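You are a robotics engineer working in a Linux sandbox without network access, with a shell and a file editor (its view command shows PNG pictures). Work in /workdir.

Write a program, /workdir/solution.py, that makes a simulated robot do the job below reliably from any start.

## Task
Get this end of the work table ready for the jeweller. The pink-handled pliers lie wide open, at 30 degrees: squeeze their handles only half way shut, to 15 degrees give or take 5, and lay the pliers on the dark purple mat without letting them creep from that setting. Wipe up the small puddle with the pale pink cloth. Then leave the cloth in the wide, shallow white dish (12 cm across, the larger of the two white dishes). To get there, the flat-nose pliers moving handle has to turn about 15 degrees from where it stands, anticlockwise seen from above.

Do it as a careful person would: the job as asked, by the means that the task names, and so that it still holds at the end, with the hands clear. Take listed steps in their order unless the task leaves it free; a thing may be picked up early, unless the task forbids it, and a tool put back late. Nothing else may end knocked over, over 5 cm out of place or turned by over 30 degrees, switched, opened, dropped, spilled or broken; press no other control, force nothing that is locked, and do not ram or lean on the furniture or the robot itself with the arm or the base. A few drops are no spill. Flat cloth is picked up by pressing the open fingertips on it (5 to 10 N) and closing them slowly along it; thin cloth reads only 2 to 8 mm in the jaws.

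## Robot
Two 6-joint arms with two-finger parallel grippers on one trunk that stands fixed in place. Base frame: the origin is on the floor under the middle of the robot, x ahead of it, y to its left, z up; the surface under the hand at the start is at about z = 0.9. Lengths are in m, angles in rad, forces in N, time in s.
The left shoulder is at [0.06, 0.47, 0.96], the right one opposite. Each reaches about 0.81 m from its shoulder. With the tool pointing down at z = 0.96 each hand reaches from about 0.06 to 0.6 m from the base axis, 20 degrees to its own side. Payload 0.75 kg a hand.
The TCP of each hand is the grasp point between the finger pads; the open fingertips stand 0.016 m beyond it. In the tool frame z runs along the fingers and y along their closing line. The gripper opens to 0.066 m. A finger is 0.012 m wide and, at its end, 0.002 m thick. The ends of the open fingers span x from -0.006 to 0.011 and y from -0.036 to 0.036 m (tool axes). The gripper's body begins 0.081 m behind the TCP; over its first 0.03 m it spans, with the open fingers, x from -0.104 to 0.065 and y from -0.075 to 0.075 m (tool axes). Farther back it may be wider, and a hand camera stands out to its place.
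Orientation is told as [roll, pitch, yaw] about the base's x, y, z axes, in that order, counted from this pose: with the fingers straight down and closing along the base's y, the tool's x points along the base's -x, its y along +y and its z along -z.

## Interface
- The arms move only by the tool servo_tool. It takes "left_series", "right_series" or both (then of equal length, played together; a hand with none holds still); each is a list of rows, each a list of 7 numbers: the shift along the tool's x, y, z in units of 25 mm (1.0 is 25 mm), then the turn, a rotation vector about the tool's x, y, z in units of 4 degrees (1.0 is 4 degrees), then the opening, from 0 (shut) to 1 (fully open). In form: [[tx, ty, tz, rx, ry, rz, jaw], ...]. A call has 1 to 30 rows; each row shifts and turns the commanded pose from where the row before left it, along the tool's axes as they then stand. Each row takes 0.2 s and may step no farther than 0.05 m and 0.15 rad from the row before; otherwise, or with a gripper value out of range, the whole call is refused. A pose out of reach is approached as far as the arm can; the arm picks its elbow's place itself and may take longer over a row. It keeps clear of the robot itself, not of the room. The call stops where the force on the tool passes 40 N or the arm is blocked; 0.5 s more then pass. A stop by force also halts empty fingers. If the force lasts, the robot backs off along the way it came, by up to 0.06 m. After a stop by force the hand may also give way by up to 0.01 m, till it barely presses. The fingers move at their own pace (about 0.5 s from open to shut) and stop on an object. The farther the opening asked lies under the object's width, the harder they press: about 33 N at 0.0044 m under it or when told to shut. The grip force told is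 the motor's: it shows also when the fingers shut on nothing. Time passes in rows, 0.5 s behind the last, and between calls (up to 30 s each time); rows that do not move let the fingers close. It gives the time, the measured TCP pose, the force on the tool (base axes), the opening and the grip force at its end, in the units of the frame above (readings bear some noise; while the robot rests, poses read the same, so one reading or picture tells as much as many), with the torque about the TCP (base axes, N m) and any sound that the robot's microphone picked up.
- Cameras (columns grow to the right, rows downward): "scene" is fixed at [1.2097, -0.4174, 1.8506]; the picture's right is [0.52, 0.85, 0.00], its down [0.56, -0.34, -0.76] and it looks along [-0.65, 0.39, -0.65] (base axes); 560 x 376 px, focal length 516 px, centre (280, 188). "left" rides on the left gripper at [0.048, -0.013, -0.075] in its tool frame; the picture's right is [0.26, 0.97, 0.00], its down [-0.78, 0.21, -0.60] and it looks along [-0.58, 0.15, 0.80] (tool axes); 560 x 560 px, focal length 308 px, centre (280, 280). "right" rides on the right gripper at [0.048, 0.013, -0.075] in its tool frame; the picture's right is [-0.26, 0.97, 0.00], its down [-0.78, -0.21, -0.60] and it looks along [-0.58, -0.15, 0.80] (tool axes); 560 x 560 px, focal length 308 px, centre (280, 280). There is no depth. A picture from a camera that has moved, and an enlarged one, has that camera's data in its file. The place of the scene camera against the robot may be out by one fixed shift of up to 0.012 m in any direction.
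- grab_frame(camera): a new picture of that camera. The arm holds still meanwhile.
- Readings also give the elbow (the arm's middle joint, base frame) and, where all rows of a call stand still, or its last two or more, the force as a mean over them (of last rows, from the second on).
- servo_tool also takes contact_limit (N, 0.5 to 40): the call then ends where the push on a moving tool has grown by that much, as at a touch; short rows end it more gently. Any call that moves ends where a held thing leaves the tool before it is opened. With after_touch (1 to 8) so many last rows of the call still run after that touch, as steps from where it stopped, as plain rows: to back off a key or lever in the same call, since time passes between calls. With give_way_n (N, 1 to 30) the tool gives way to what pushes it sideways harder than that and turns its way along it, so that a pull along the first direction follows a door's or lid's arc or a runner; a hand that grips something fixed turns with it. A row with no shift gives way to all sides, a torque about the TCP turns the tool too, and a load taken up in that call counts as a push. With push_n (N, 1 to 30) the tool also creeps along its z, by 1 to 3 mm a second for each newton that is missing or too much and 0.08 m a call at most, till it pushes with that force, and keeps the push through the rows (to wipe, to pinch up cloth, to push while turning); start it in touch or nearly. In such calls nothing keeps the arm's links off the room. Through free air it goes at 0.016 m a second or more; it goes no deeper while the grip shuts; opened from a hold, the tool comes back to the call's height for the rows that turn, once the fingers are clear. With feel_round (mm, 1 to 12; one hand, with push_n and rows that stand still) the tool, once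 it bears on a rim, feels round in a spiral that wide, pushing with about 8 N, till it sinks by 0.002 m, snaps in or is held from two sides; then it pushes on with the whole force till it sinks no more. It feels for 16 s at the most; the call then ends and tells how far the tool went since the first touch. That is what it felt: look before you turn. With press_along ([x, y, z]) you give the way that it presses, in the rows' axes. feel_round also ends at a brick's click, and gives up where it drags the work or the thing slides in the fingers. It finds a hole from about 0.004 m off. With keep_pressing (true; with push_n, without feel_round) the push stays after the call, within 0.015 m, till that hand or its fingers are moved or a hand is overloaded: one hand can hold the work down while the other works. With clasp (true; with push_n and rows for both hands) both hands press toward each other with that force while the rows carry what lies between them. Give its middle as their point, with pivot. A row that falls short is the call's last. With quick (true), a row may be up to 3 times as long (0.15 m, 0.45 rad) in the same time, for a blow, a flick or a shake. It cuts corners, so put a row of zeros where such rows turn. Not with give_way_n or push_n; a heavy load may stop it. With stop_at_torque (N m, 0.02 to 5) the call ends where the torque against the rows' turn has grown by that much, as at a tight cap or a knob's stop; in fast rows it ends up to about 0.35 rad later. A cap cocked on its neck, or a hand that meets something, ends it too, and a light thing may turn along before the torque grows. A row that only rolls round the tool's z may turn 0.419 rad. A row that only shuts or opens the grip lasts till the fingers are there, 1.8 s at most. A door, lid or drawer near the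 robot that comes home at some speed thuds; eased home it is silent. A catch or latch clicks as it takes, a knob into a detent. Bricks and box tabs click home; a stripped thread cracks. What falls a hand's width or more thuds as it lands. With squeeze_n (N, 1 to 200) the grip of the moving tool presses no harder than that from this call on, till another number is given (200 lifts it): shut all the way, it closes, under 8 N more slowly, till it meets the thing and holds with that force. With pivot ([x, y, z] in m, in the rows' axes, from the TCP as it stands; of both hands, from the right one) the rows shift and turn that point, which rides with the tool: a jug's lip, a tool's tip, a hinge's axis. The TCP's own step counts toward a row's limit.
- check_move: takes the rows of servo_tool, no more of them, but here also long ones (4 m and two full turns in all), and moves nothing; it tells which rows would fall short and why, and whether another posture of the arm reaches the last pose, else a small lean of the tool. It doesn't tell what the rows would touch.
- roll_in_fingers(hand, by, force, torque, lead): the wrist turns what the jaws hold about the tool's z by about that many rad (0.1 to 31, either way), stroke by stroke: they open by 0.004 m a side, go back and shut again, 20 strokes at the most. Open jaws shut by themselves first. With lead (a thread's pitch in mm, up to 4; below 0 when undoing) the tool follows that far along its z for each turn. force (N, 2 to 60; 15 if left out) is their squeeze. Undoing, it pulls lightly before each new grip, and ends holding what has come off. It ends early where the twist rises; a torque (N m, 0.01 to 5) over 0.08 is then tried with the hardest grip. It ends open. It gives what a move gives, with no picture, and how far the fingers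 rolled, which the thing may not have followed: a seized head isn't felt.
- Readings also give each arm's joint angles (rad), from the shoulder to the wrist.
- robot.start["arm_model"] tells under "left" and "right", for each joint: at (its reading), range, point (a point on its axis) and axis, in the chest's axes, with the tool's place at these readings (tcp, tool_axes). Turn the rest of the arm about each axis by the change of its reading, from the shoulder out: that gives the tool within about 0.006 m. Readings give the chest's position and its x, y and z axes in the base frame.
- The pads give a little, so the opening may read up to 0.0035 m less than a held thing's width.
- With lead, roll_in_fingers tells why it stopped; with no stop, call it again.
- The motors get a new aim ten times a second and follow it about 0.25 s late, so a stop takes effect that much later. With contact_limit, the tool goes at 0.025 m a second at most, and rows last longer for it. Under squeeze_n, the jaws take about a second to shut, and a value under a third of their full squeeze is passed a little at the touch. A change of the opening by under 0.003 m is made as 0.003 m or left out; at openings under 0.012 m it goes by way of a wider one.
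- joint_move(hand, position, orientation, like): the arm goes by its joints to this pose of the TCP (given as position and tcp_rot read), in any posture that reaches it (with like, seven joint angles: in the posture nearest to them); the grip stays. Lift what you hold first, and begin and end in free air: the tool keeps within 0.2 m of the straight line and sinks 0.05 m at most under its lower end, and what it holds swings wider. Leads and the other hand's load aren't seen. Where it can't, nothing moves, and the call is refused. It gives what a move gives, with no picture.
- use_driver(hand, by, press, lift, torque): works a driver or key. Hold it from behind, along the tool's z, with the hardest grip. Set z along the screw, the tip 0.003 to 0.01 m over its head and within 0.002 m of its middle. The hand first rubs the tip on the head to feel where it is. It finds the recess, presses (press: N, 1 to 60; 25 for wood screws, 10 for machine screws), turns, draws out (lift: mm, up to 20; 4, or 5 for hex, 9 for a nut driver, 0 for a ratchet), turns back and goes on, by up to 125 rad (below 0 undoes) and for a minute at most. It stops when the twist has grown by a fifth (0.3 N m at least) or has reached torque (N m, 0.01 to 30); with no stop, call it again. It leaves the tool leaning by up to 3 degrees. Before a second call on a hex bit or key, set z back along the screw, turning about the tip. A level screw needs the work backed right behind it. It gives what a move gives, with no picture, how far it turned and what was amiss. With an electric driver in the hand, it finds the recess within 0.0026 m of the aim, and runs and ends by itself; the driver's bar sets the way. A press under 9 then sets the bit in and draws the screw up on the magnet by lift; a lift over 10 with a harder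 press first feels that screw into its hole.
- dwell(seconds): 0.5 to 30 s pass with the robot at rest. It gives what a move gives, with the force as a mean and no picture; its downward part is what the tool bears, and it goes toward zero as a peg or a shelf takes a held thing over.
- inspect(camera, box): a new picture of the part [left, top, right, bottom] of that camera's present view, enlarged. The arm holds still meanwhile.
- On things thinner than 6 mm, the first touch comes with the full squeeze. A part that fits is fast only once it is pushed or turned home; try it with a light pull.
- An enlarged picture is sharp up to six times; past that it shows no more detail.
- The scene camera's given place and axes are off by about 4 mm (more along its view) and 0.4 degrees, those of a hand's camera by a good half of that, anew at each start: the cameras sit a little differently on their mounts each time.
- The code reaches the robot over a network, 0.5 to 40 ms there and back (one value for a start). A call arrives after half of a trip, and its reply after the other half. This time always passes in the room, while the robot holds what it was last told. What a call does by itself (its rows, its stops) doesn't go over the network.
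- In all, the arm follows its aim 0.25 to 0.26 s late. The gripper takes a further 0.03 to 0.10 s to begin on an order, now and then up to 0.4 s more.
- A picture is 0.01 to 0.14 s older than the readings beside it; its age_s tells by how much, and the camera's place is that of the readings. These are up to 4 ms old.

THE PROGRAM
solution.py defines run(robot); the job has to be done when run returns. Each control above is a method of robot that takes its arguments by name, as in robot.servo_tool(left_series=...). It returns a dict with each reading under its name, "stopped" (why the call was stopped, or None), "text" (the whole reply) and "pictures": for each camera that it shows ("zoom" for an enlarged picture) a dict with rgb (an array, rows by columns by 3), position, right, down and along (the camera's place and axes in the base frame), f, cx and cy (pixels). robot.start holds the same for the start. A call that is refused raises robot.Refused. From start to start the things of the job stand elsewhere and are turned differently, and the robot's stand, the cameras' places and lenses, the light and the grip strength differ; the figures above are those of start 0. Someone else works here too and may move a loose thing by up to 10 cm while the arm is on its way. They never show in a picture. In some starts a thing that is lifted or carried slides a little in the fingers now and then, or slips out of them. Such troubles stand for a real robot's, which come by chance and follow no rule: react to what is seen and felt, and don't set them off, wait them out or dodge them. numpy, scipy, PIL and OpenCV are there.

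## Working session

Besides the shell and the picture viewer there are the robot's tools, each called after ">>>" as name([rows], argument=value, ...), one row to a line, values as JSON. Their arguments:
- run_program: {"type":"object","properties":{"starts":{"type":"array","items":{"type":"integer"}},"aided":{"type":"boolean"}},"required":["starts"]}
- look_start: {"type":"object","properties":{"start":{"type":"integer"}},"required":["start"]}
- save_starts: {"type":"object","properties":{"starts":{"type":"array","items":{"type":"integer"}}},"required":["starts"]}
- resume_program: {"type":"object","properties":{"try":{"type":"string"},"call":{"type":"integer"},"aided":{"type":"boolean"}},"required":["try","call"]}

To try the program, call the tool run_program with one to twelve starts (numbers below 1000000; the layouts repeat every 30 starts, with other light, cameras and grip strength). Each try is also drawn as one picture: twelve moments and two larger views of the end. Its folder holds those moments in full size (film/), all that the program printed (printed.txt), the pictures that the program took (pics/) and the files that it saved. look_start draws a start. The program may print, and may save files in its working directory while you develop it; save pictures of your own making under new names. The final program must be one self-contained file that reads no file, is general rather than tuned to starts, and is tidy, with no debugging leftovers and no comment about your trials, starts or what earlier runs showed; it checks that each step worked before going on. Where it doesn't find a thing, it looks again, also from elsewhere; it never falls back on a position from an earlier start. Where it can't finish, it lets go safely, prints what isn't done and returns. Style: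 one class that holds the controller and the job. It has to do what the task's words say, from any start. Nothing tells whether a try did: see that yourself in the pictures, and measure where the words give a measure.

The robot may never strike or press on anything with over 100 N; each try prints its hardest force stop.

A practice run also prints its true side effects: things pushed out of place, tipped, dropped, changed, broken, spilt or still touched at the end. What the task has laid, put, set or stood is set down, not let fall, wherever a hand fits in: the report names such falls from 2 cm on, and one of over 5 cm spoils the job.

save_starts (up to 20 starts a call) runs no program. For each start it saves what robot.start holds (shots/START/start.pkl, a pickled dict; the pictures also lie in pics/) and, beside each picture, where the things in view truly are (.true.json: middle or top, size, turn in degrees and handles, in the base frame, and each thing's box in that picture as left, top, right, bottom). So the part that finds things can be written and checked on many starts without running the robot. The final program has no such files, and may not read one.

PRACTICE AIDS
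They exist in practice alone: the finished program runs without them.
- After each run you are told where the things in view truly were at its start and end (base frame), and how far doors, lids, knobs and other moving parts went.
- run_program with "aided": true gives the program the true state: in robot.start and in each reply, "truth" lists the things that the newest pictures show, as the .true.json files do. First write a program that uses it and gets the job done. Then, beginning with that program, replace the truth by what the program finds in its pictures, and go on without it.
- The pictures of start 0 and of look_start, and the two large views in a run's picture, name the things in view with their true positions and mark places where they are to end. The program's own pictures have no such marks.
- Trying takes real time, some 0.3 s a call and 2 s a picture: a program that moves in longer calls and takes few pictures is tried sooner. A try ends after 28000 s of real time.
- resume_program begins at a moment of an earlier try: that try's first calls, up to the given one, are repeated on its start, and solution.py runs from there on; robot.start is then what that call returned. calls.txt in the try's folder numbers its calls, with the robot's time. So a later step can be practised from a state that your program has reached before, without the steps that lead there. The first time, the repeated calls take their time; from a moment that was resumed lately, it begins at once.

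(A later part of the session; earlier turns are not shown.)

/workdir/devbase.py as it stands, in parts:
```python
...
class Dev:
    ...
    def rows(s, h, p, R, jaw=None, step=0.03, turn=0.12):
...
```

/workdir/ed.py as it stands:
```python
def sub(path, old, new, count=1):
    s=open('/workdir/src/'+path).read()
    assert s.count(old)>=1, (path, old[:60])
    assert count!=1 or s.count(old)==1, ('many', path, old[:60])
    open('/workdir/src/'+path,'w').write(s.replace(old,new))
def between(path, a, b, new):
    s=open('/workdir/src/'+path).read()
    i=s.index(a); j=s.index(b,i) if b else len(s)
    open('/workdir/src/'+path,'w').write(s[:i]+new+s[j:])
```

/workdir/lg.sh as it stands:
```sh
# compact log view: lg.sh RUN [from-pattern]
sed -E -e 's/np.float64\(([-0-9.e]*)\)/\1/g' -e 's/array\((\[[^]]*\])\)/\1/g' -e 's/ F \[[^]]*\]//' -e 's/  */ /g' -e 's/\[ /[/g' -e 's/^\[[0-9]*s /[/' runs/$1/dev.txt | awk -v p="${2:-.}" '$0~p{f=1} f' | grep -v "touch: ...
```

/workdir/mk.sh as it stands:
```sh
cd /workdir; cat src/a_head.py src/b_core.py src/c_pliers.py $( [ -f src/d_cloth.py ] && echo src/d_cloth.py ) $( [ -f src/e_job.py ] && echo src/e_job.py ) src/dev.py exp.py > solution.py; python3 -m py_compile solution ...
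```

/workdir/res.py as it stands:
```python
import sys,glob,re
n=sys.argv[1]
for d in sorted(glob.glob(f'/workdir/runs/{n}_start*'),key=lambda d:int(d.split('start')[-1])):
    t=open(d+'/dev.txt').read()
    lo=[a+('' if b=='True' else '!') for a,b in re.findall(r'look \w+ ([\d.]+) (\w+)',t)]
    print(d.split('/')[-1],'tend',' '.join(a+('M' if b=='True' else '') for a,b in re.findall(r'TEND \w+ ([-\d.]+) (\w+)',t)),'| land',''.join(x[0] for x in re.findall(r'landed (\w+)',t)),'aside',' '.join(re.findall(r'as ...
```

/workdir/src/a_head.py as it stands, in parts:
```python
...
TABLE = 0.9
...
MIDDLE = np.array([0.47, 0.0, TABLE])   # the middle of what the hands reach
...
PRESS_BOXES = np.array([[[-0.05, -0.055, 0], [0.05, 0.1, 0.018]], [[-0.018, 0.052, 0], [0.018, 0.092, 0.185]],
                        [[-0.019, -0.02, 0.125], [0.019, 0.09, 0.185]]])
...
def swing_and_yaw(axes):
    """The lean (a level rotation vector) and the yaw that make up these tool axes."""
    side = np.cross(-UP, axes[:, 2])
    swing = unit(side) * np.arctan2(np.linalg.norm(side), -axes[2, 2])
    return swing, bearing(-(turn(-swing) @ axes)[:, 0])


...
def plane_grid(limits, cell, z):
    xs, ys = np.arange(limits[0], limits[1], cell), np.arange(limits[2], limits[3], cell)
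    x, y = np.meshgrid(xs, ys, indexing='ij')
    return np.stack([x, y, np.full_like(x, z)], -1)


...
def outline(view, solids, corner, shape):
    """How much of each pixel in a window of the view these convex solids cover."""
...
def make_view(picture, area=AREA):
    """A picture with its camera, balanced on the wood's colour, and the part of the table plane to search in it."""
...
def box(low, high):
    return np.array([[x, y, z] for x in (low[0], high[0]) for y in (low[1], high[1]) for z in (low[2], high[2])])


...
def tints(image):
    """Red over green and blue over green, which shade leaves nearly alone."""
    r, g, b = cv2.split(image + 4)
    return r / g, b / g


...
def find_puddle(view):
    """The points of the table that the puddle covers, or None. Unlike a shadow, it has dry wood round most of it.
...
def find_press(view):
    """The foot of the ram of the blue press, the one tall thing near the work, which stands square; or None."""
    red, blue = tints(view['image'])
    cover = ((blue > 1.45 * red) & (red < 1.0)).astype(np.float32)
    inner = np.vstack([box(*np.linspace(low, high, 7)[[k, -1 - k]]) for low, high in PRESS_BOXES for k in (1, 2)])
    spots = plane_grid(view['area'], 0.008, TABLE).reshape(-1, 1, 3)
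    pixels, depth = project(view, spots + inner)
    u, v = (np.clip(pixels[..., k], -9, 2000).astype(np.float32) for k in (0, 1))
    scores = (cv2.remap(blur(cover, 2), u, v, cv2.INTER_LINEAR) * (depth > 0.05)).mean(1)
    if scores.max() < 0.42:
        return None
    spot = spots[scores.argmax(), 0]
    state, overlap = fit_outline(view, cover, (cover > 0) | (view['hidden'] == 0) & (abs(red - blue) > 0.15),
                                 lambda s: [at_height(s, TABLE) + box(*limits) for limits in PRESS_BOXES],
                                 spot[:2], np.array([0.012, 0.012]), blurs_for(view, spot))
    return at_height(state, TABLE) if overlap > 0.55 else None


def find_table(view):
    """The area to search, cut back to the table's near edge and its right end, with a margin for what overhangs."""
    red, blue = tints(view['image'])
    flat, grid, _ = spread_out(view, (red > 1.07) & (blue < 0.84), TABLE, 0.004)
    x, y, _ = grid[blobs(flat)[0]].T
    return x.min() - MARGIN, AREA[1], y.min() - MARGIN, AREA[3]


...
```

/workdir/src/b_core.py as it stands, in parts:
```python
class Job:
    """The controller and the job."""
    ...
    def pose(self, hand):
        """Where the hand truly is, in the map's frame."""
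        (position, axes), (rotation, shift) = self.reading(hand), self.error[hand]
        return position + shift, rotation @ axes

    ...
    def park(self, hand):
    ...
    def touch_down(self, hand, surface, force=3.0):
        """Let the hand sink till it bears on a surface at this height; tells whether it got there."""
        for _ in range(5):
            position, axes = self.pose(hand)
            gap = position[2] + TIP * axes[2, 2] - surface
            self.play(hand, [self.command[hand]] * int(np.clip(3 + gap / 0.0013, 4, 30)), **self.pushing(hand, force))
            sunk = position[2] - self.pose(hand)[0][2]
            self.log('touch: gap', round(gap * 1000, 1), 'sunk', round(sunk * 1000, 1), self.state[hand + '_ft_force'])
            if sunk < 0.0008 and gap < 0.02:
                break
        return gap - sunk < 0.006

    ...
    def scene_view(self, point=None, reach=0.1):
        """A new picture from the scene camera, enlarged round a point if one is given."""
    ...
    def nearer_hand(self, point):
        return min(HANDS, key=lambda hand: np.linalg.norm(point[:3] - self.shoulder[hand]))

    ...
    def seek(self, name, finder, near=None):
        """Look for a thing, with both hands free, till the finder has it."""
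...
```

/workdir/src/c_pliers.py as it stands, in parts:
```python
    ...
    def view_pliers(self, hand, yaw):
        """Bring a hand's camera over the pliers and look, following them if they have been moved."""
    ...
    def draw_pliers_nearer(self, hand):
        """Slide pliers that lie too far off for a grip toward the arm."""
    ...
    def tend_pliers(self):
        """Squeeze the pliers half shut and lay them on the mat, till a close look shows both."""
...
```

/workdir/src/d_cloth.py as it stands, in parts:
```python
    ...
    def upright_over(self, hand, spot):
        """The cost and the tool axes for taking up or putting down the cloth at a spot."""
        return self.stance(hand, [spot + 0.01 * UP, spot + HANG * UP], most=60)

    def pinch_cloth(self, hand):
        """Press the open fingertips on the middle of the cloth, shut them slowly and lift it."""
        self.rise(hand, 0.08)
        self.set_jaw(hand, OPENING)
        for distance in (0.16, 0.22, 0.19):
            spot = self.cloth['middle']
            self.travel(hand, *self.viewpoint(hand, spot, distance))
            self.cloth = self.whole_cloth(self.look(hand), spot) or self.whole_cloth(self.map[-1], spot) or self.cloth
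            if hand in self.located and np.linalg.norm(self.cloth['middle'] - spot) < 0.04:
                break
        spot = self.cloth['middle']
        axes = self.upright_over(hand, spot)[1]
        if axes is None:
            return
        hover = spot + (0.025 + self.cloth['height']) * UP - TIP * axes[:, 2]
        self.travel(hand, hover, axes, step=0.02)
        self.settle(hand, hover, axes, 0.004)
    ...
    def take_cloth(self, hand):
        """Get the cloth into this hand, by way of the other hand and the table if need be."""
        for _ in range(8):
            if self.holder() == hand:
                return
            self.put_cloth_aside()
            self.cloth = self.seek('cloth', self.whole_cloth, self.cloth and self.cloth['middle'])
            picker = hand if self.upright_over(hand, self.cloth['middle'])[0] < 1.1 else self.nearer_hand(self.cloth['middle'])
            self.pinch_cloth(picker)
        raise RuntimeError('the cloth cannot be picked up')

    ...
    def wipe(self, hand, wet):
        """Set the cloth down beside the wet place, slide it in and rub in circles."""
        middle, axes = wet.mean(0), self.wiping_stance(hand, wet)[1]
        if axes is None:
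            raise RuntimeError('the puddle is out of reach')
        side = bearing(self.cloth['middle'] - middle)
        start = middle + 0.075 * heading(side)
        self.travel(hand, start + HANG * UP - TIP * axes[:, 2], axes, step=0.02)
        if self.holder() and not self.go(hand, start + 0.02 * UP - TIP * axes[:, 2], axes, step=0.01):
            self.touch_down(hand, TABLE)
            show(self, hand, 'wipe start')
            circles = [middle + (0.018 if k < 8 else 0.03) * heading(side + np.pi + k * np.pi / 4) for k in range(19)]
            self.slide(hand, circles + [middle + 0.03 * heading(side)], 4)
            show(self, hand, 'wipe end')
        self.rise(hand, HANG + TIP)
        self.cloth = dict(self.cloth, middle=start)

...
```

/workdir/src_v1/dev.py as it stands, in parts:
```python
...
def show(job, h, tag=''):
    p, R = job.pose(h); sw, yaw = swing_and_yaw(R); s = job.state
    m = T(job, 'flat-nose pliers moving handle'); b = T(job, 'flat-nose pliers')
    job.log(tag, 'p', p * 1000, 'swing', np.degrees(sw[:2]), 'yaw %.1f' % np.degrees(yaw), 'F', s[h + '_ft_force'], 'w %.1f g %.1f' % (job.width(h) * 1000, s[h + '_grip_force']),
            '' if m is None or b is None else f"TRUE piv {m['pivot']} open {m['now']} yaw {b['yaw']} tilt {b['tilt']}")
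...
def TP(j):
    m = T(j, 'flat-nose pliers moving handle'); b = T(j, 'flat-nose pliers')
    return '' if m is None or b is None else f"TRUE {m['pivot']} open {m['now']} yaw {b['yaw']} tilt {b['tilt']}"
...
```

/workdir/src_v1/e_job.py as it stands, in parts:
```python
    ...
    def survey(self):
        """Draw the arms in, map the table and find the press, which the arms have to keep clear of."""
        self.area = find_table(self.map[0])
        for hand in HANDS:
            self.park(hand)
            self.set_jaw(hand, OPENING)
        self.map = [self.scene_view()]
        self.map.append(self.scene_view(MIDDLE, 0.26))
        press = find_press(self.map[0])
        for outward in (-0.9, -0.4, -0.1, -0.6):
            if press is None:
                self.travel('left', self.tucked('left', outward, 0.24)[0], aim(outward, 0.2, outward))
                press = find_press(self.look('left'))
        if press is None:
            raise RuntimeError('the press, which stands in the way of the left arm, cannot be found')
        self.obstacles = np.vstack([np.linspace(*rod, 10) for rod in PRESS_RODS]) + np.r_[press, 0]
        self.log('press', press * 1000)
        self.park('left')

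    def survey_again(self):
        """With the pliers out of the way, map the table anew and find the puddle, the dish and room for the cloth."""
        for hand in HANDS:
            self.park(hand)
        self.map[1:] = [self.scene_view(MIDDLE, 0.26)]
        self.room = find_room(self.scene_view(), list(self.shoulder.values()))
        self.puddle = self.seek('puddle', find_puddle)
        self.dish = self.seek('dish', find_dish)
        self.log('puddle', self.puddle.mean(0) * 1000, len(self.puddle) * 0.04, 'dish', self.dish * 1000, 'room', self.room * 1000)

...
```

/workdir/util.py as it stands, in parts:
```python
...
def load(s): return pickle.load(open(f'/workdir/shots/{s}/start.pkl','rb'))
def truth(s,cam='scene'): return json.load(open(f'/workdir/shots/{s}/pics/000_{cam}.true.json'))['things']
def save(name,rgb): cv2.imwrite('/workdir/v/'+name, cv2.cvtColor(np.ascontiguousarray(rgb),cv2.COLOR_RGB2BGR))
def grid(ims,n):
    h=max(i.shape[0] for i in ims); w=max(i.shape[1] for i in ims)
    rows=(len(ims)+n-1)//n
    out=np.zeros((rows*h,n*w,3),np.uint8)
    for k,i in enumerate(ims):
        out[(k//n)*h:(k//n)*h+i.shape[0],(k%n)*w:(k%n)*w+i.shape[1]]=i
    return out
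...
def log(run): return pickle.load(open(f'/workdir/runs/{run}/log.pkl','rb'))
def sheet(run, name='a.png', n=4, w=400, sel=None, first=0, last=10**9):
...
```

View /workdir/v/a.png

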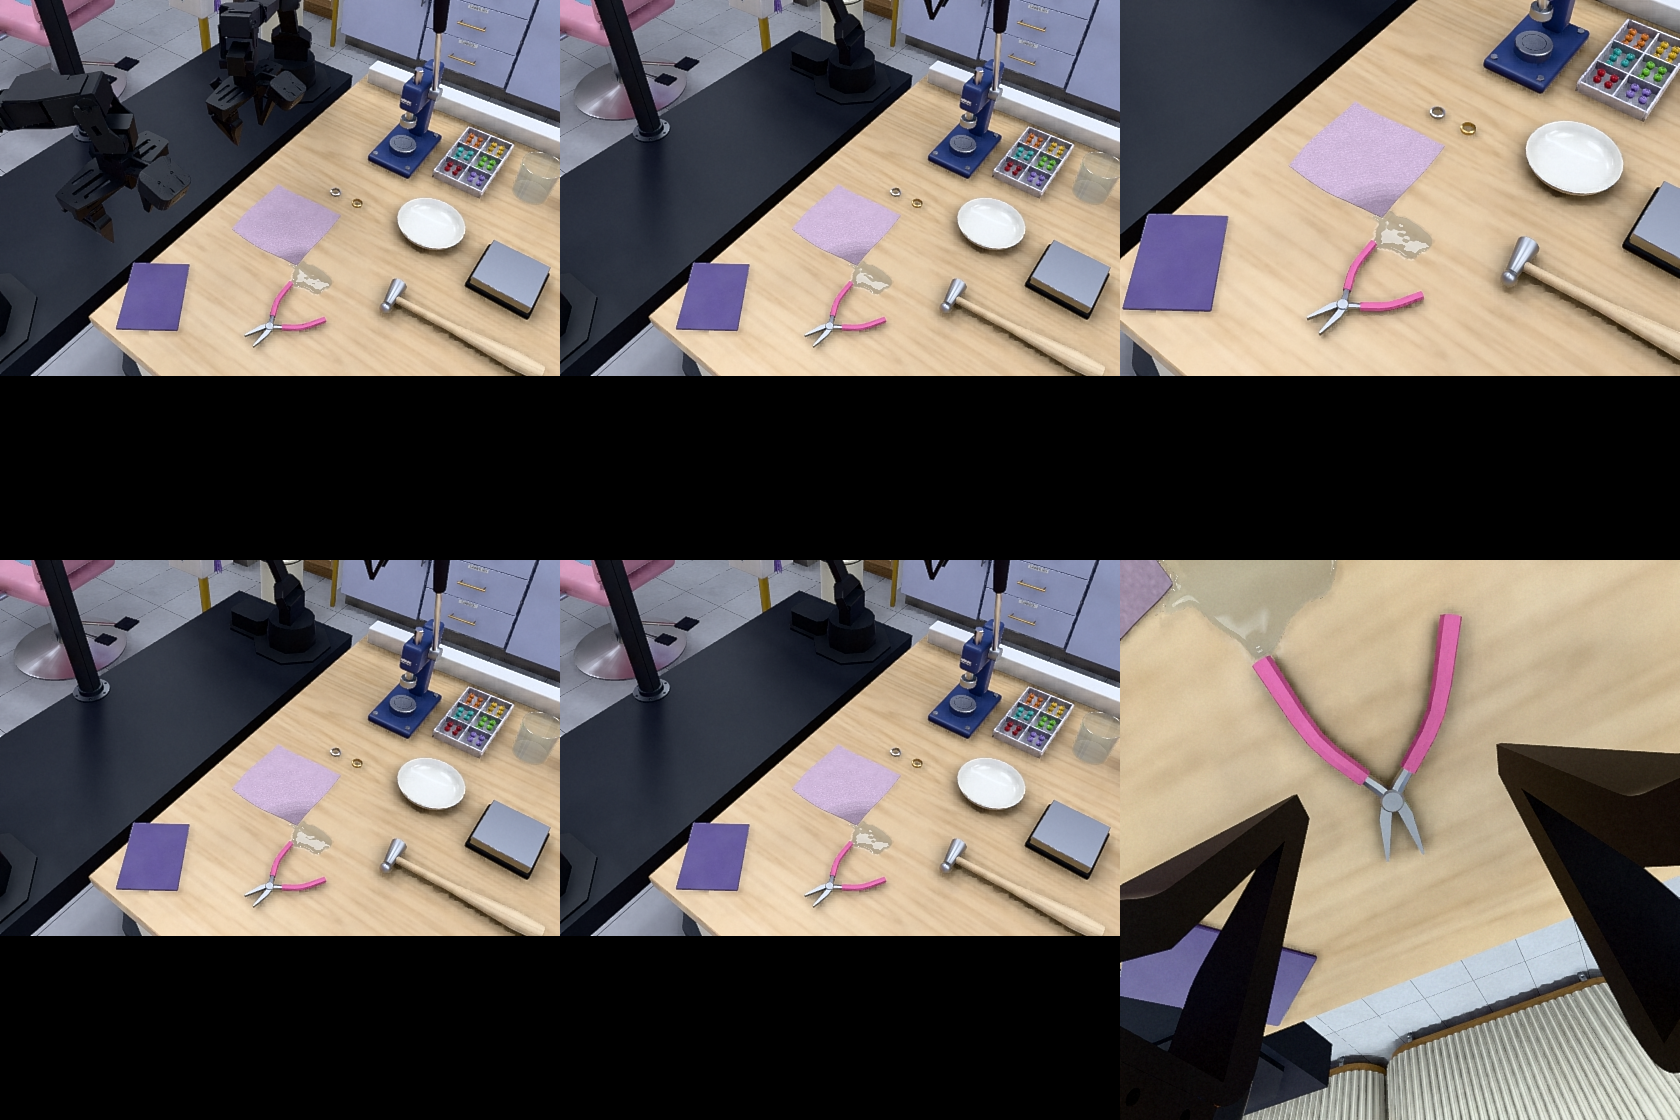

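```bash
cd /workdir && cat > t41.py <<'E'
import util, numpy as np, cv2, pickle
exec(open('src/a_head.py').read())
data=pickle.load(open('pud.pkl','rb')); rows=[]
for name,p,c,s in data[:110]:
    v=make_view(p); foot=c+[-0.112+0.082,0.076+0.304,0]; foot[2]=TABLE
    sol=[foot+box(*l) for l in PRESS_BOXES]; m=outline(v,sol,np.zeros(2),v['hidden'].shape)>0.9
    red,blue=tints(v['image']); ratio=blue/red
    pm=m&(ratio>1.45)&(red<1)
    st=outline(v,[box([0.0,-0.3,0.89],[0.15,0.3,0.9])],np.zeros(2),v['hidden'].shape)>0.9
    if pm.sum()<30: print(name,'no press'); continue
    d=v['image'][...,2]-v['image'][...,0]
    rows.append([s,pm.sum()/m.sum(),*np.percentile(ratio[pm],[20,50]),*np.percentile(d[pm],[20,50]),np.percentile(ratio[st],90),np.percentile(d[st],90)])
np.set_printoptions(precision=2,suppress=True,linewidth=200)
r=np.array(rows); print(np.percentile(r,[0,5,50,95,100],axis=0)); print(r[np.argsort(-r[:,6])[:5]])
E
python3 t41.py
```

```text
[[  0.     0.23   1.47   1.56  29.84  37.43   0.91  -4.39]
 [  5.45   0.34   1.52   1.65  31.83  39.87   0.95  -2.39]
 [ 54.5    0.56   1.63   1.97  36.98  44.51   1.13   4.64]
 [103.55   0.67   1.84   2.25  41.93  50.38   1.43  12.77]
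 [109.     0.77   1.95   2.52  45.87  53.55   1.59  15.4 ]]
[[ 33.     0.67   1.94   2.52  45.87  53.55   1.59  15.4 ]
 [ 44.     0.61   1.57   1.91  42.2   51.31   1.57  14.75]
 [ 94.     0.58   1.95   2.43  37.42  48.96   1.52  13.3 ]
 [109.     0.61   1.57   2.02  41.87  49.99   1.45  12.11]
 [ 20.     0.56   1.74   2.09  34.6   44.68   1.45  12.84]]
```

```bash
cd /workdir && cat > e4.py <<'E'
from ed import *
sub('a_head.py',"cover = ((blue > 1.45 * red) & (red < 1.0)).astype(np.float32)","cover = ((blue > 1.45 * red) & (red < 1.0) & (view['image'] @ [-1, 0, 1] > 22)).astype(np.float32)")
sub('a_head.py',"spots = plane_grid(view['area'], 0.008, TABLE).reshape(-1, 1, 3)","spots = plane_grid(np.add(view['area'], [0.1, 0, 0.1, 0]), 0.008, TABLE).reshape(-1, 1, 3)")
E
python3 e4.py; cat > t42.py <<'E'
import util, numpy as np, cv2, pickle, glob
exec(open('src/a_head.py').read())
data=pickle.load(open('pud.pkl','rb')); rows=[]; areas={}
for name,p,c,s in data:
    if s not in areas: areas[s]=find_table(make_view(p))
    if p['rgb'].shape[:2]!=(376,560) or p['f']>900: continue
    v=make_view(p,areas[s]); foot=c+[-0.112+0.082,0.076+0.304,0]; foot[2]=TABLE
    f=find_press(v); rows.append((name,-1 if f is None else round(np.linalg.norm(f-foot)*1000)))
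print(len(rows),[r for r in rows if r[1]<0 or r[1]>22])
E
python3 t42.py
```

```text
171 [('s9', 29), ('s22', -1), ('s31', -1), ('s39', -1), ('s51', -1), ('s55', -1), ('s67', -1), ('s72', 28), ('s74', -1), ('s79', 31), ('s80', -1), ('s95', -1), ('s101', -1), ('s108', 32), ('020_start12#90', -1), ('020_start12#91', 24), ('020_start22#113', -1), ('020_start22#114', -1), ('020_start31#97', -1), ('020_start31#98', -1), ('024_start10#113', -1), ('024_start13#111', -1), ('024_start14#98', -1), ('024_start6#111', -1), ('024_start8#95', -1), ('024_start9#114', 30), ('028_start17#113', -1), ('028_start19#148', -1), ('028_start22#228', -1), ('028_start22#229', -1), ('028_start31#226', -1), ('028_start31#227', -1), ('028_start6#108', -1), ('029_start20#118', -1), ('029_start23#109', -1), ('029_start26#104', -1), ('029_start28#118', -1)]
```

```bash
cd /workdir && cat > t43.py <<'E'
import util, numpy as np, cv2, pickle, glob
exec(open('src/a_head.py').read())
ims=[]
for s in (9,72,79,108,22,31,39,51,55,67,74,80,95,101):
    p=util.load(s)['pictures']['scene']; v=make_view(p); v=make_view(p,find_table(v))
    t=[o['centre'] for o in util.truth(s) if o['name'].endswith('ram')]
    cl=[o.get('centre') or o.get('top') for o in util.truth(s) if o['name']=='polishing cloth']
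    print(s,find_press(v),t,cl); ims.append(cv2.resize(p['rgb'],None,fx=.7,fy=.7))
util.save('a.png',util.grid(ims,4))
for run in ('028_start22','028_start31','020_start22','020_start31'):
    L=util.log(run); area=find_table(make_view(L[0][2]['pictures']['scene']))
    print(run,[(i,k['camera'],None if (f:=find_press(make_view(r['pictures'][k['camera']],area))) is None else f.round(3)) for i,(m,k,r) in enumerate(L[:16]) if m=='grab_frame'])
E
python3 t43.py
```

```text
9 [0.52646917 0.28198025 0.9       ] [[0.52, 0.31, 1.037]] [[0.438, 0.006, 0.901]]
72 [0.48034529 0.28377561 0.9       ] [[0.47, 0.31, 1.037]] [[0.388, 0.006, 0.901]]
79 [0.46756147 0.4413409  0.9       ] [[0.47, 0.41, 1.037]] [[0.388, 0.106, 0.901]]
108 [0.50409687 0.38845491 0.9       ] [[0.52, 0.36, 1.037]] [[0.438, 0.057, 0.901]]
22 None [[0.47, 0.41, 1.037]] [[0.388, 0.107, 0.901]]
31 None [[0.52, 0.31, 1.037]] [[0.438, 0.006, 0.901]]
39 None [[0.52, 0.31, 1.037]] [[0.438, 0.007, 0.901]]
51 None [[0.47, 0.41, 1.037]] [[0.388, 0.106, 0.901]]
55 None [[0.47, 0.36, 1.037]] [[0.388, 0.057, 0.901]]
67 None [[0.47, 0.26, 1.037]] [[0.388, -0.044, 0.901]]
74 None [[0.47, 0.31, 1.037]] [[0.388, 0.006, 0.901]]
80 None [[0.47, 0.31, 1.037]] [[0.388, 0.007, 0.901]]
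95 None [[0.47, 0.31, 1.037]] [[0.388, 0.007, 0.901]]
101 None [[0.47, 0.41, 1.037]] [[0.388, 0.106, 0.901]]
028_start22 [(7, 'scene', None), (10, 'left', None), (13, 'left', array([0.458, 0.413, 0.9  ]))]
028_start31 [(7, 'scene', None), (10, 'left', array([0.499, 0.32 , 0.9  ])), (13, 'left', array([0.522, 0.323, 0.9  ]))]
020_start22 [(7, 'scene', None), (10, 'left', None), (13, 'left', array([0.458, 0.413, 0.9  ]))]
020_start31 [(7, 'scene', None), (10, 'left', array([0.499, 0.32 , 0.9  ])), (13, 'left', array([0.522, 0.322, 0.9  ]))]
```

View /workdir/v/a.png

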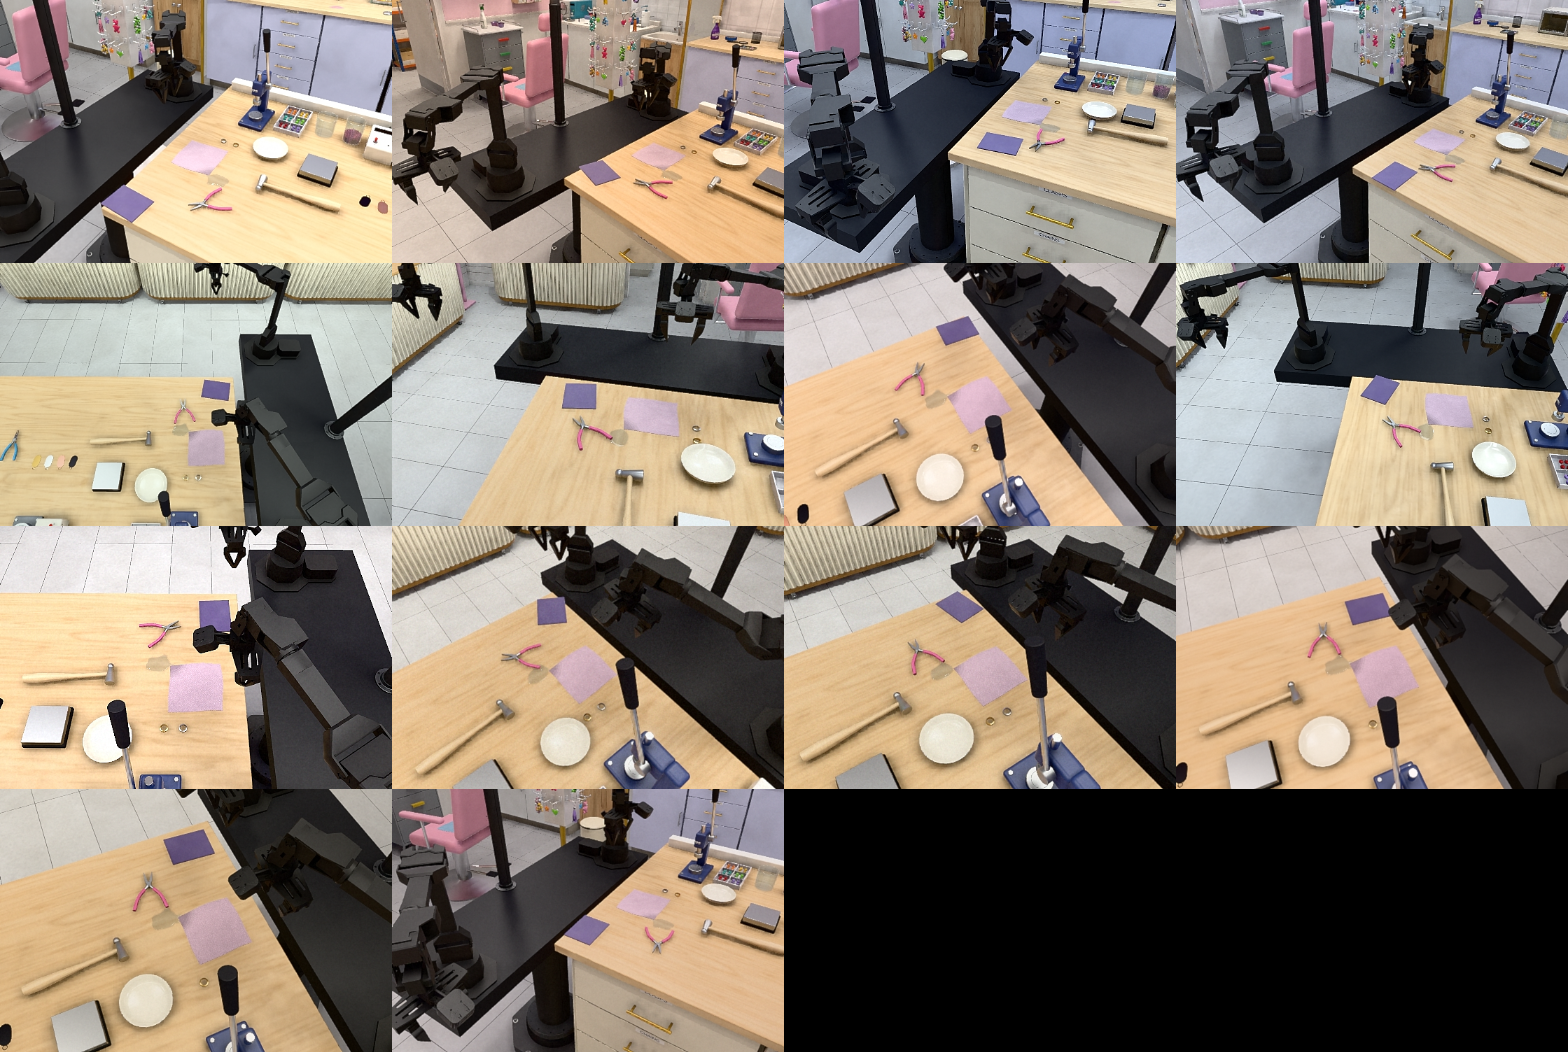

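```bash
cd /workdir && cat > e5.py <<'E'
from ed import *
sub('e_job.py',"""        self.map.append(self.scene_view(MIDDLE, 0.26))
        press""","""        self.map.append(self.scene_view(MIDDLE, 0.26))
        self.puddle = find_puddle(self.map[1])
        press""")
sub('e_job.py',"""        self.puddle = self.seek('puddle', find_puddle)
""","""        puddle = find_puddle(self.map[1])
        if puddle is not None:
            self.puddle = puddle
        elif self.puddle is None:
            self.puddle = self.seek('puddle', find_puddle)
""")
sub('b_core.py',"""            if sunk < 0.0008 and gap < 0.02:
                break
        return gap - sunk < 0.006""","""            if sunk < 0.0008 and gap < 0.02 or gap - sunk < -0.018:
                break
        return -0.018 < gap - sunk < 0.006""")
sub('d_cloth.py',"""            self.touch_down(hand, TABLE)
            show(self, hand, 'wipe start')
""","""            self.touch_down(hand, TABLE)
            if self.pose(hand)[0][2] < TABLE - 0.005:
                raise RuntimeError('there is no table under the cloth')
            show(self, hand, 'wipe start')
""")
sub('d_cloth.py',"""            picker = hand if self.upright_over(hand, self.cloth['middle'])[0] < 1.1 else self.nearer_hand(self.cloth['middle'])
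            self.pinch_cloth(picker)
""","""            spot = self.cloth['middle']
            bearable = 1.1 if np.linalg.norm(spot - self.room) > 0.04 else np.inf
            self.pinch_cloth(hand if self.upright_over(hand, spot)[0] < bearable else self.nearer_hand(spot))
""")
E
python3 e5.py; python3 - <<'E'
import util
for s in range(30):
    t=util.truth(s); p=[o for o in t if o['name']=='flat-nose pliers moving handle'][0]; b=[o for o in t if o['name']=='flat-nose pliers'][0]
    print(s,p['pivot'][:2],b.get('yaw'),end=' | ')
E
cat > exp.py <<'E'
def main(robot):
    j=Job(robot); j.survey()
    j.mat = j.seek('mat', find_mat, j.mat)
    j.pliers = j.seek('pliers', find_pliers, j.pliers)['pose']
    j.log('before', j.pliers*1000, TP(j))
    j.draw_pliers_nearer('right')
    j.log('after', j.pliers*1000, TP(j))
    j.log(j.view_pliers('right', swing_and_yaw(j.pose('right')[1])[1]))
    j.log('seen', j.pliers*1000, TP(j))
    j.tend_pliers()
    j.park('right')
E
sh mk.sh
```

```text
0 [0.508, -0.074] -37.0 | 1 [0.527, -0.172] -126.0 | 2 [0.512, -0.097] -78.0 | 3 [0.514, -0.173] -62.0 | 4 [0.501, -0.248] -119.0 | 5 [0.5, -0.188] -90.0 | 6 [0.517, -0.163] -23.0 | 7 [0.517, -0.218] -21.0 | 8 [0.519, -0.178] -55.0 | 9 [0.558, -0.19] -117.0 | 10 [0.5, -0.188] -90.0 | 11 [0.529, -0.082] -55.0 | 12 [0.471, -0.178] -143.0 | 13 [0.494, -0.122] -96.0 | 14 [0.519, -0.176] -75.0 | 15 [0.5, -0.088] -90.0 | 16 [0.576, -0.23] -38.0 | 17 [0.5, -0.088] -90.0 | 18 [0.519, -0.133] -142.0 | 19 [0.5, -0.088] -90.0 | 20 [0.5, -0.188] -90.0 | 21 [0.482, -0.076] -117.0 | 22 [0.49, -0.083] -68.0 | 23 [0.5, -0.188] -90.0 | 24 [0.5, -0.238] -90.0 | 25 [0.476, -0.149] -141.0 | 26 [0.486, -0.136] -99.0 | 27 [0.497, -0.169] -128.0 | 28 [0.485, -0.18] -76.0 | 29 [0.5, -0.238] -90.0 | 
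```

>>> run_program(starts=[16,9,11], aided=true)

```text
start 16: the program ran to its end; ended at 227 s after 182 calls; force stops 0; side effects: none; picture: runs/030_start16/film.png
truly, at the start (base frame, m): flat-nose pliers moving handle middle [0.573, -0.187, 0.905], turned to 30.0 degrees (shut 0.0, open 30.0); flat-nose pliers middle [0.551, -0.223, 0.905], turned -38.0 degrees; bead mat top [0.356, -0.27, 0.904], turned -120.0 degrees; polishing cloth middle [0.438, -0.043, 0.901], its own corners [[0.511, 0.035, 0.902], [0.364, 0.029, 0.902], [0.366, -0.118, 0.901], [0.513, -0.111, 0.901]], 100% lying open; drip dish top [0.618, 0.119, 0.904], turned 37.0 degrees; bead mat middle [0.356, -0.27, 0.902], turned -120.0 degrees; plain ring middle [0.47, 0.08, 0.903], turned -180.0 degrees; plain ring middle [0.52, 0.08, 0.903], turned -180.0 degrees; ring reducing press ram middle [0.52, 0.26, 1.037], slid to -0.0 (shut 0.0, open 0.046); ring reducing press lever middle [0.55, 0.234, 1.203], turned to -0.0 degrees (shut 0.0, open 65.0); drip dish middle [0.618, 0.119, 0.911], turned 37.0 degrees; glass bead middle [0.621, 0.273, 0.909], turned 161.0 degrees
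truly, at the end (base frame, m): flat-nose pliers moving handle middle [0.384, -0.266, 0.909], turned to 16.5 degrees (shut 0.0, open 30.0); flat-nose pliers middle [0.348, -0.264, 0.909], turned -113.0 degrees; bead mat top [0.359, -0.271, 0.904], turned -120.0 degrees; polishing cloth middle [0.438, -0.043, 0.901], its own corners [[0.511, 0.035, 0.901], [0.364, 0.029, 0.902], [0.366, -0.118, 0.901], [0.513, -0.111, 0.901]], 100% lying open; drip dish top [0.618, 0.119, 0.904], turned 37.0 degrees; bead mat middle [0.359, -0.271, 0.902], turned -120.0 degrees; ring reducing press ram middle [0.52, 0.26, 1.037], slid to -0.0 (shut 0.0, open 0.046); ring reducing press lever middle [0.55, 0.234, 1.203], turned to -0.0 degrees (shut 0.0, open 65.0); glass bead middle [0.621, 0.389, 0.909], turned 175.0 degrees; glass bead middle [0.62, 0.371, 0.909], turned -161.0 degrees; glass bead middle [0.62, 0.346, 0.909], turned -177.0 degrees; glass bead middle [0.64, 0.387, 0.909], turned 166.0 degrees; glass bead middle [0.62, 0.331, 0.909], turned -161.0 degrees; glass bead middle [0.639, 0.372, 0.909], turned -163.0 degrees; glass bead middle [0.621, 0.314, 0.909], turned 157.0 degrees; glass bead middle [0.64, 0.348, 0.909], turned -159.0 degrees
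truly, parts that move: flat-nose pliers moving handle turns from 0 (shut) to 30 (open) degrees: 30 at the start, 15.5 to 30 on the way, 16.5 at the end; ring reducing press ram slides from 0 (shut) to 46 (open) mm: -0 at the start, -0 to -0 on the way, -0 at the end; ring reducing press lever turns from 0 (shut) to 65 (open) degrees: -0 at the start, -0 to -0 on the way, -0 at the end

start 9: the program ran to its end; ended at 160 s after 122 calls; force stops 0; side effects: none; picture: runs/030_start9/film.png
truly, at the start (base frame, m): flat-nose pliers moving handle middle [0.599, -0.179, 0.905], turned to 30.0 degrees (shut 0.0, open 30.0); flat-nose pliers middle [0.56, -0.165, 0.905], turned -117.0 degrees; bead mat top [0.357, -0.294, 0.904], turned -5.0 degrees; polishing cloth middle [0.438, 0.006, 0.901], its own corners [[0.511, 0.085, 0.902], [0.364, 0.079, 0.902], [0.366, -0.068, 0.901], [0.513, -0.061, 0.901]], 100% lying open; drip dish top [0.641, 0.16, 0.904], turned 45.0 degrees; plain ring middle [0.47, 0.13, 0.903], turned 180.0 degrees; plain ring middle [0.52, 0.13, 0.903], turned 180.0 degrees; ring reducing press ram middle [0.52, 0.31, 1.037], slid to -0.0 (shut 0.0, open 0.046); ring reducing press lever middle [0.55, 0.284, 1.203], turned to -0.0 degrees (shut 0.0, open 65.0); drip dish middle [0.641, 0.16, 0.911], turned 45.0 degrees; bead mat middle [0.357, -0.294, 0.902], turned -5.0 degrees
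truly, at the end (base frame, m): flat-nose pliers moving handle middle [0.343, -0.281, 0.909], turned to 16.4 degrees (shut 0.0, open 30.0); flat-nose pliers middle [0.356, -0.314, 0.909], turned 3.0 degrees; bead mat top [0.356, -0.297, 0.904], turned -5.0 degrees; polishing cloth middle [0.438, 0.006, 0.901], its own corners [[0.511, 0.085, 0.902], [0.364, 0.079, 0.902], [0.366, -0.068, 0.901], [0.513, -0.061, 0.901]], 100% lying open; drip dish top [0.641, 0.16, 0.904], turned 45.0 degrees; bead mat middle [0.356, -0.297, 0.902], turned -5.0 degrees; ring reducing press ram middle [0.52, 0.31, 1.037], slid to -0.0 (shut 0.0, open 0.046); ring reducing press lever middle [0.55, 0.284, 1.203], turned to -0.0 degrees (shut 0.0, open 65.0); glass bead middle [0.639, 0.38, 0.909], turned 174.0 degrees; bead sorting tray middle [0.655, 0.38, 0.91], turned 180.0 degrees; glass bead middle [0.64, 0.338, 0.909], turned 156.0 degrees
truly, parts that move: flat-nose pliers moving handle turns from 0 (shut) to 30 (open) degrees: 30 at the start, 16 to 30 on the way, 16.4 at the end; ring reducing press ram slides from 0 (shut) to 46 (open) mm: -0 at the start, -0 to -0 on the way, -0 at the end; ring reducing press lever turns from 0 (shut) to 65 (open) degrees: -0 at the start, -0 to -0 on the way, -0 at the end; composing table clasps drawer slides from 0 (shut) to 668 (open) mm: 0 at the start, 0 to 0 on the way, 0 at the end; composing table chains drawer slides from 0 (shut) to 668 (open) mm: 0 at the start, 0 to 0 on the way, 0 at the end

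start 11: the program ran to its end; ended at 187 s after 145 calls; force stops 0; side effects: none; picture: runs/030_start11/film.png
truly, at the start (base frame, m): flat-nose pliers moving handle middle [0.539, -0.04, 0.905], turned to 30.0 degrees (shut 0.0, open 30.0); flat-nose pliers middle [0.508, -0.068, 0.905], turned -55.0 degrees; bead mat top [0.3, -0.134, 0.904], turned 91.0 degrees; polishing cloth middle [0.388, 0.106, 0.901], its own corners [[0.461, 0.185, 0.902], [0.314, 0.179, 0.902], [0.316, 0.032, 0.901], [0.463, 0.039, 0.901]], 100% lying open; drip dish top [0.601, 0.301, 0.904], turned -5.0 degrees; bead mat middle [0.3, -0.134, 0.902], turned 91.0 degrees; plain ring middle [0.42, 0.23, 0.903], turned 180.0 degrees; plain ring middle [0.47, 0.23, 0.903], turned 180.0 degrees; ring reducing press ram middle [0.47, 0.41, 1.037], slid to -0.0 (shut 0.0, open 0.046); ring reducing press lever middle [0.5, 0.384, 1.203], turned to -0.0 degrees (shut 0.0, open 65.0); drip dish middle [0.601, 0.301, 0.911], turned -5.0 degrees
truly, at the end (base frame, m): flat-nose pliers moving handle middle [0.317, -0.118, 0.909], turned to 17.0 degrees (shut 0.0, open 30.0); flat-nose pliers middle [0.285, -0.134, 0.909], turned -82.0 degrees; bead mat top [0.3, -0.134, 0.904], turned 91.0 degrees; polishing cloth middle [0.388, 0.106, 0.901], its own corners [[0.461, 0.185, 0.901], [0.314, 0.179, 0.902], [0.316, 0.032, 0.901], [0.463, 0.039, 0.901]], 100% lying open; drip dish top [0.601, 0.301, 0.904], turned -5.0 degrees; ring reducing press ram middle [0.47, 0.41, 1.037], slid to -0.0 (shut 0.0, open 0.046); ring reducing press lever middle [0.5, 0.384, 1.203], turned to -0.0 degrees (shut 0.0, open 65.0); glass bead middle [0.57, 0.496, 0.909], turned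 -177.0 degrees; glass bead middle [0.571, 0.48, 0.909], turned -161.0 degrees; glass bead middle [0.571, 0.538, 0.909], turned 175.0 degrees; glass bead middle [0.57, 0.555, 0.909], turned -175.0 degrees; glass bead middle [0.57, 0.439, 0.909], turned -178.0 degrees; glass bead middle [0.571, 0.423, 0.909], turned 161.0 degrees; glass bead middle [0.59, 0.497, 0.909], turned -159.0 degrees; glass bead middle [0.589, 0.48, 0.909], turned 174.0 degrees; glass bead middle [0.591, 0.537, 0.909], turned 166.0 degrees
truly, parts that move: flat-nose pliers moving handle turns from 0 (shut) to 30 (open) degrees: 30 at the start, 14.6 to 30 on the way, 17 at the end; ring reducing press ram slides from 0 (shut) to 46 (open) mm: -0 at the start, -0 to -0 on the way, -0 at the end; ring reducing press lever turns from 0 (shut) to 65 (open) degrees: -0 at the start, -0 to -0 on the way, -0 at the end; composing table clasps drawer slides from 0 (shut) to 668 (open) mm: 0 at the start, 0 to 0 on the way, 0 at the end
```

```bash
cd /workdir && python3 res.py 030; for s in 16 9 11; do sh lg.sh 030_start$s before | awk '/TEND/{exit} {print}' | cut -c1-210; echo; done
```

```text
030_start9 tend 15.1 0.1 0.6M | land TT aside 1.5 drawn 0 pinch 0 drops [] stow  lost 1 otherstops 0 looks 6 ['0.55!', '0.39!', '0.42!', '0.42!', '0.65!'] 
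030_start11 tend 16.0 -1.3 3.0M | land TTT aside 1.3 drawn 1 pinch 0 drops [] stow  lost 1 otherstops 0 looks 7 [] 
030_start16 tend 15.2 -0.2 3.2M 1.3M | land TTT aside 1.0 drawn 0 pinch 0 drops [] stow  lost 1 otherstops 0 looks 8 [] 
[#11] before [567.9 -236.1 905. 2206.9 543.9] TRUE [0.576, -0.23, 0.905] open 30.0 yaw -38.0 tilt 0
[#12] travel right [0, 1] 0.04 0.04
[#15] look right 0.68 True error [0.5 -0.9 -2.6] [-9.9 -8.9 -2.7]
[#15] pliers ([566.5, -237.1, 905. , 126.5, 30.6], 0.995, 0.95, 1.0) TRUE [0.576, -0.23, 0.905] open 30.0 yaw -38.0 tilt 0
[#17] pliers ([565.7, -237.6, 905. , 126.4, 30.3], 1.002, 0.93, 1.0) TRUE [0.576, -0.23, 0.905] open 30.0 yaw -38.0 tilt 0
[#21] pliers None TRUE [0.576, -0.23, 0.905] open 30.0 yaw -38.0 tilt 0
[#21] after [565.7 -237.6 905. 2206.5 529.4] TRUE [0.576, -0.23, 0.905] open 30.0 yaw -38.0 tilt 0
[#23] travel right [0, 1] 0.04 0.04
[#26] look right 0.66 True error [0.2 -1. -2.6] [-13. -4.1 -7.4]
[#26] pliers ([564.1, -237.2, 905. , 126.5, 30.4], 0.993, 0.95, 1.0) TRUE [0.576, -0.23, 0.905] open 30.0 yaw -38.0 tilt 0
[#26] True
[#26] seen [564.1 -237.2 905. 2207.7 531. ] TRUE [0.576, -0.23, 0.905] open 30.0 yaw -38.0 tilt 0
[#29] travel right [0, 1] 0.04 0.04

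[#11] before [564.8 -205.9 905. 840.6 552.5] TRUE [0.558, -0.19, 0.905] open 30.0 yaw -117.0 tilt 0
[#12] travel right [0, 1] 0.04 0.04
[#15] look right 0.59 True error [-2.7 0.8 1.4] [0.7 -17.4 -3.3]
[#15] pliers ([558.2, -205.2, 905. , 47.4, 30.2], 1.012, 0.86, 0.95) TRUE [0.558, -0.19, 0.905] open 30.0 yaw -117.0 tilt 0
[#15] travel right [0, 1] 0.04 0.04
[#18] pliers None TRUE [0.538, -0.236, 0.905] open 30.0 yaw -72.0 tilt 0
[#18] after [558.2 -205.2 905. 827.2 526.4] TRUE [0.538, -0.236, 0.905] open 30.0 yaw -72.0 tilt 0
[#19] travel right [0, 1] 0.04 0.04
[#22] look right 0.55 False error [-2.1 -1.2 0.2] [1.6 -17.7 -6.2]
[#22] pliers None TRUE [0.538, -0.236, 0.905] open 30.0 yaw -72.0 tilt 0
[#22] False
[#22] seen [558.2 -205.2 905. 827.2 526.4] TRUE [0.538, -0.236, 0.905] open 30.0 yaw -72.0 tilt 0

[#11] before [521.4 -76.7 905. 1923.7 553.6] TRUE [0.529, -0.082, 0.905] open 30.0 yaw -55.0 tilt 0
[#12] travel right [0, 1] 0.04 0.04
[#15] look right 0.62 True error [1.9 2.3 -1.8] [-11.1 1.1 0.3]
[#15] pliers ([518.6, -78.1, 905. , 110.2, 30.6], 1.003, 0.94, 1.0) TRUE [0.529, -0.082, 0.905] open 30.0 yaw -55.0 tilt 0
[#15] travel right [0, 1] 0.04 0.04
[#18] pliers ([518. , -78.4, 905. , 110.4, 30.5], 0.996, 0.95, 0.95) TRUE [0.529, -0.082, 0.905] open 30.0 yaw -55.0 tilt 0
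[#25] pliers ([518.2, -78.1, 905. , 110.4, 30.4], 0.993, 0.95, 0.68) TRUE [0.529, -0.082, 0.905] open 30.0 yaw -55.0 tilt 0
[#33] landed True p [499.7 -33.4 917.4] swing [17.1 -17.7] yaw 44.7 w 0.0 g 21.7 TRUE piv [0.529, -0.082, 0.905] open 30.0 yaw -55.0 tilt 0
[#34] drawn p [453.5 -77.2 917.8] swing [17.9 -18.1] yaw 45.0 w 0.0 g 22.1 TRUE piv [0.497, -0.111, 0.905] open 30.0 yaw -42.0 tilt 0
[#34] after [493.3 -102.8 905. 1927.2 531.3] TRUE [0.497, -0.111, 0.905] open 30.0 yaw -42.0 tilt 0
[#36] travel right [0, 1] 0.04 0.04
[#39] look right 0.68 True error [2.7 0.1 -3.6] [-17.3 2.7 -3.7]
[#39] pliers ([476.6, -110.1, 905. , 123.3, 31.3], 1.02, 0.95, 0.98) TRUE [0.493, -0.115, 0.905] open 30.0 yaw -40.0 tilt 0
[#39] travel right [0, 1] 0.04 0.04
[#42] look right 0.71 True error [1.7 2.1 -1.9] [-11.6 2.1 0.7]
[#42] pliers ([483. , -111.5, 905. , 124.9, 30.4], 0.996, 0.94, 1.0) TRUE [0.493, -0.115, 0.905] open 30.0 yaw -40.0 tilt 0
[#42] True
[#42] seen [483. -111.5 905. 2180.2 530.7] TRUE [0.493, -0.115, 0.905] open 30.0 yaw -40.0 tilt 0
```

```bash
cd /workdir && python3 - <<'E'
import util
util.sheet('030_start9',n=5,w=380,last=45)
L=util.log('030_start9')
for i in range(11,20):
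    m,k,r=L[i]; print(i,m,len(k.get('right_series',[])),r.get('right_position'),r.get('right_ft_force'),r.get('time_s'))
E
grep -c . runs/024_start9/dev.txt; sh lg.sh 024_start9 "TEND" | head -12 | cut -c1-180
```

```text
11 servo_tool 1 [0.2743, -0.5058, 1.0982] [-7.5, 0.7, -5.4] 12.9
12 servo_tool 13 [0.5651, -0.1935, 0.9774] [-20.2, -11.9, -6.8] 16.2
13 grab_frame 0 None None None
14 inspect 0 None None None
15 servo_tool 2 [0.5894, -0.1561, 0.9636] [-24.5, -15.6, -6.7] 19.2
16 servo_tool 2 [0.5913, -0.1543, 0.9494] [6.4, 3.2, 6.8] 20.1
17 grab_frame 0 None None None
18 servo_tool 1 [0.5909, -0.1542, 0.9467] [1.7, 2.2, 5.1] 24.4
19 servo_tool 2 [0.5687, -0.1674, 0.9604] [25.8, 15.0, 2.4] 25.4
136
[#11] TEND False 15.6 False
[#12] travel right [0, 1] 0.04 0.04
[#15] look right 0.65 True error [-1.8 1.3 2.5] [4.3 -20.1 -3.1]
[#15] pliers ([562.8, -206.7, 905. , 48.9, 29.8], 1.005, 0.94, 0.98) TRUE [0.558, -0.19, 0.905] open 30.0 yaw -117.0 tilt 0
[#17] pliers ([562.2, -206.6, 905. , 48.6, 29.9], 1.005, 0.95, 0.95) TRUE [0.558, -0.19, 0.905] open 30.0 yaw -117.0 tilt 0
[#22] pliers ([562. , -206.9, 905. , 48.6, 29.9], 0.997, 0.95, 0.95) TRUE [0.558, -0.19, 0.905] open 30.0 yaw -117.0 tilt 0
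[#26] landed True p [572.9 -195.5 916.7] swing [9. -8.2] yaw -131.6 w 65.8 g 0.0 TRUE piv [0.558, -0.19, 0.905] open 30.0 yaw -117.0 tilt 0
[#27] pliers ([561.9, -206.6, 905. , 48.6, 30. ], 1.004, 0.95, 0.95) TRUE [0.558, -0.19, 0.905] open 30.0 yaw -117.0 tilt 0
[#29] pliers ([561.7, -206.4, 905. , 48.6, 30.1], 0.998, 0.95, 0.95) TRUE [0.558, -0.19, 0.905] open 30.0 yaw -117.0 tilt 0
[#31] pliers ([561.9, -206.4, 905. , 48.6, 30.2], 1.001, 0.95, 0.95) TRUE [0.558, -0.19, 0.905] open 30.0 yaw -117.0 tilt 0
[#33] pliers ([561.8, -206.6, 905. , 48.5, 29.9], 0.998, 0.94, 0.95) TRUE [0.558, -0.19, 0.905] open 29.8 yaw -117.0 tilt 0
[#35] pliers ([562.7, -207.3, 905. , 48.3, 28.5], 0.999, 0.94, 0.95) TRUE [0.559, -0.191, 0.905] open 28.4 yaw -118.0 tilt 0
```

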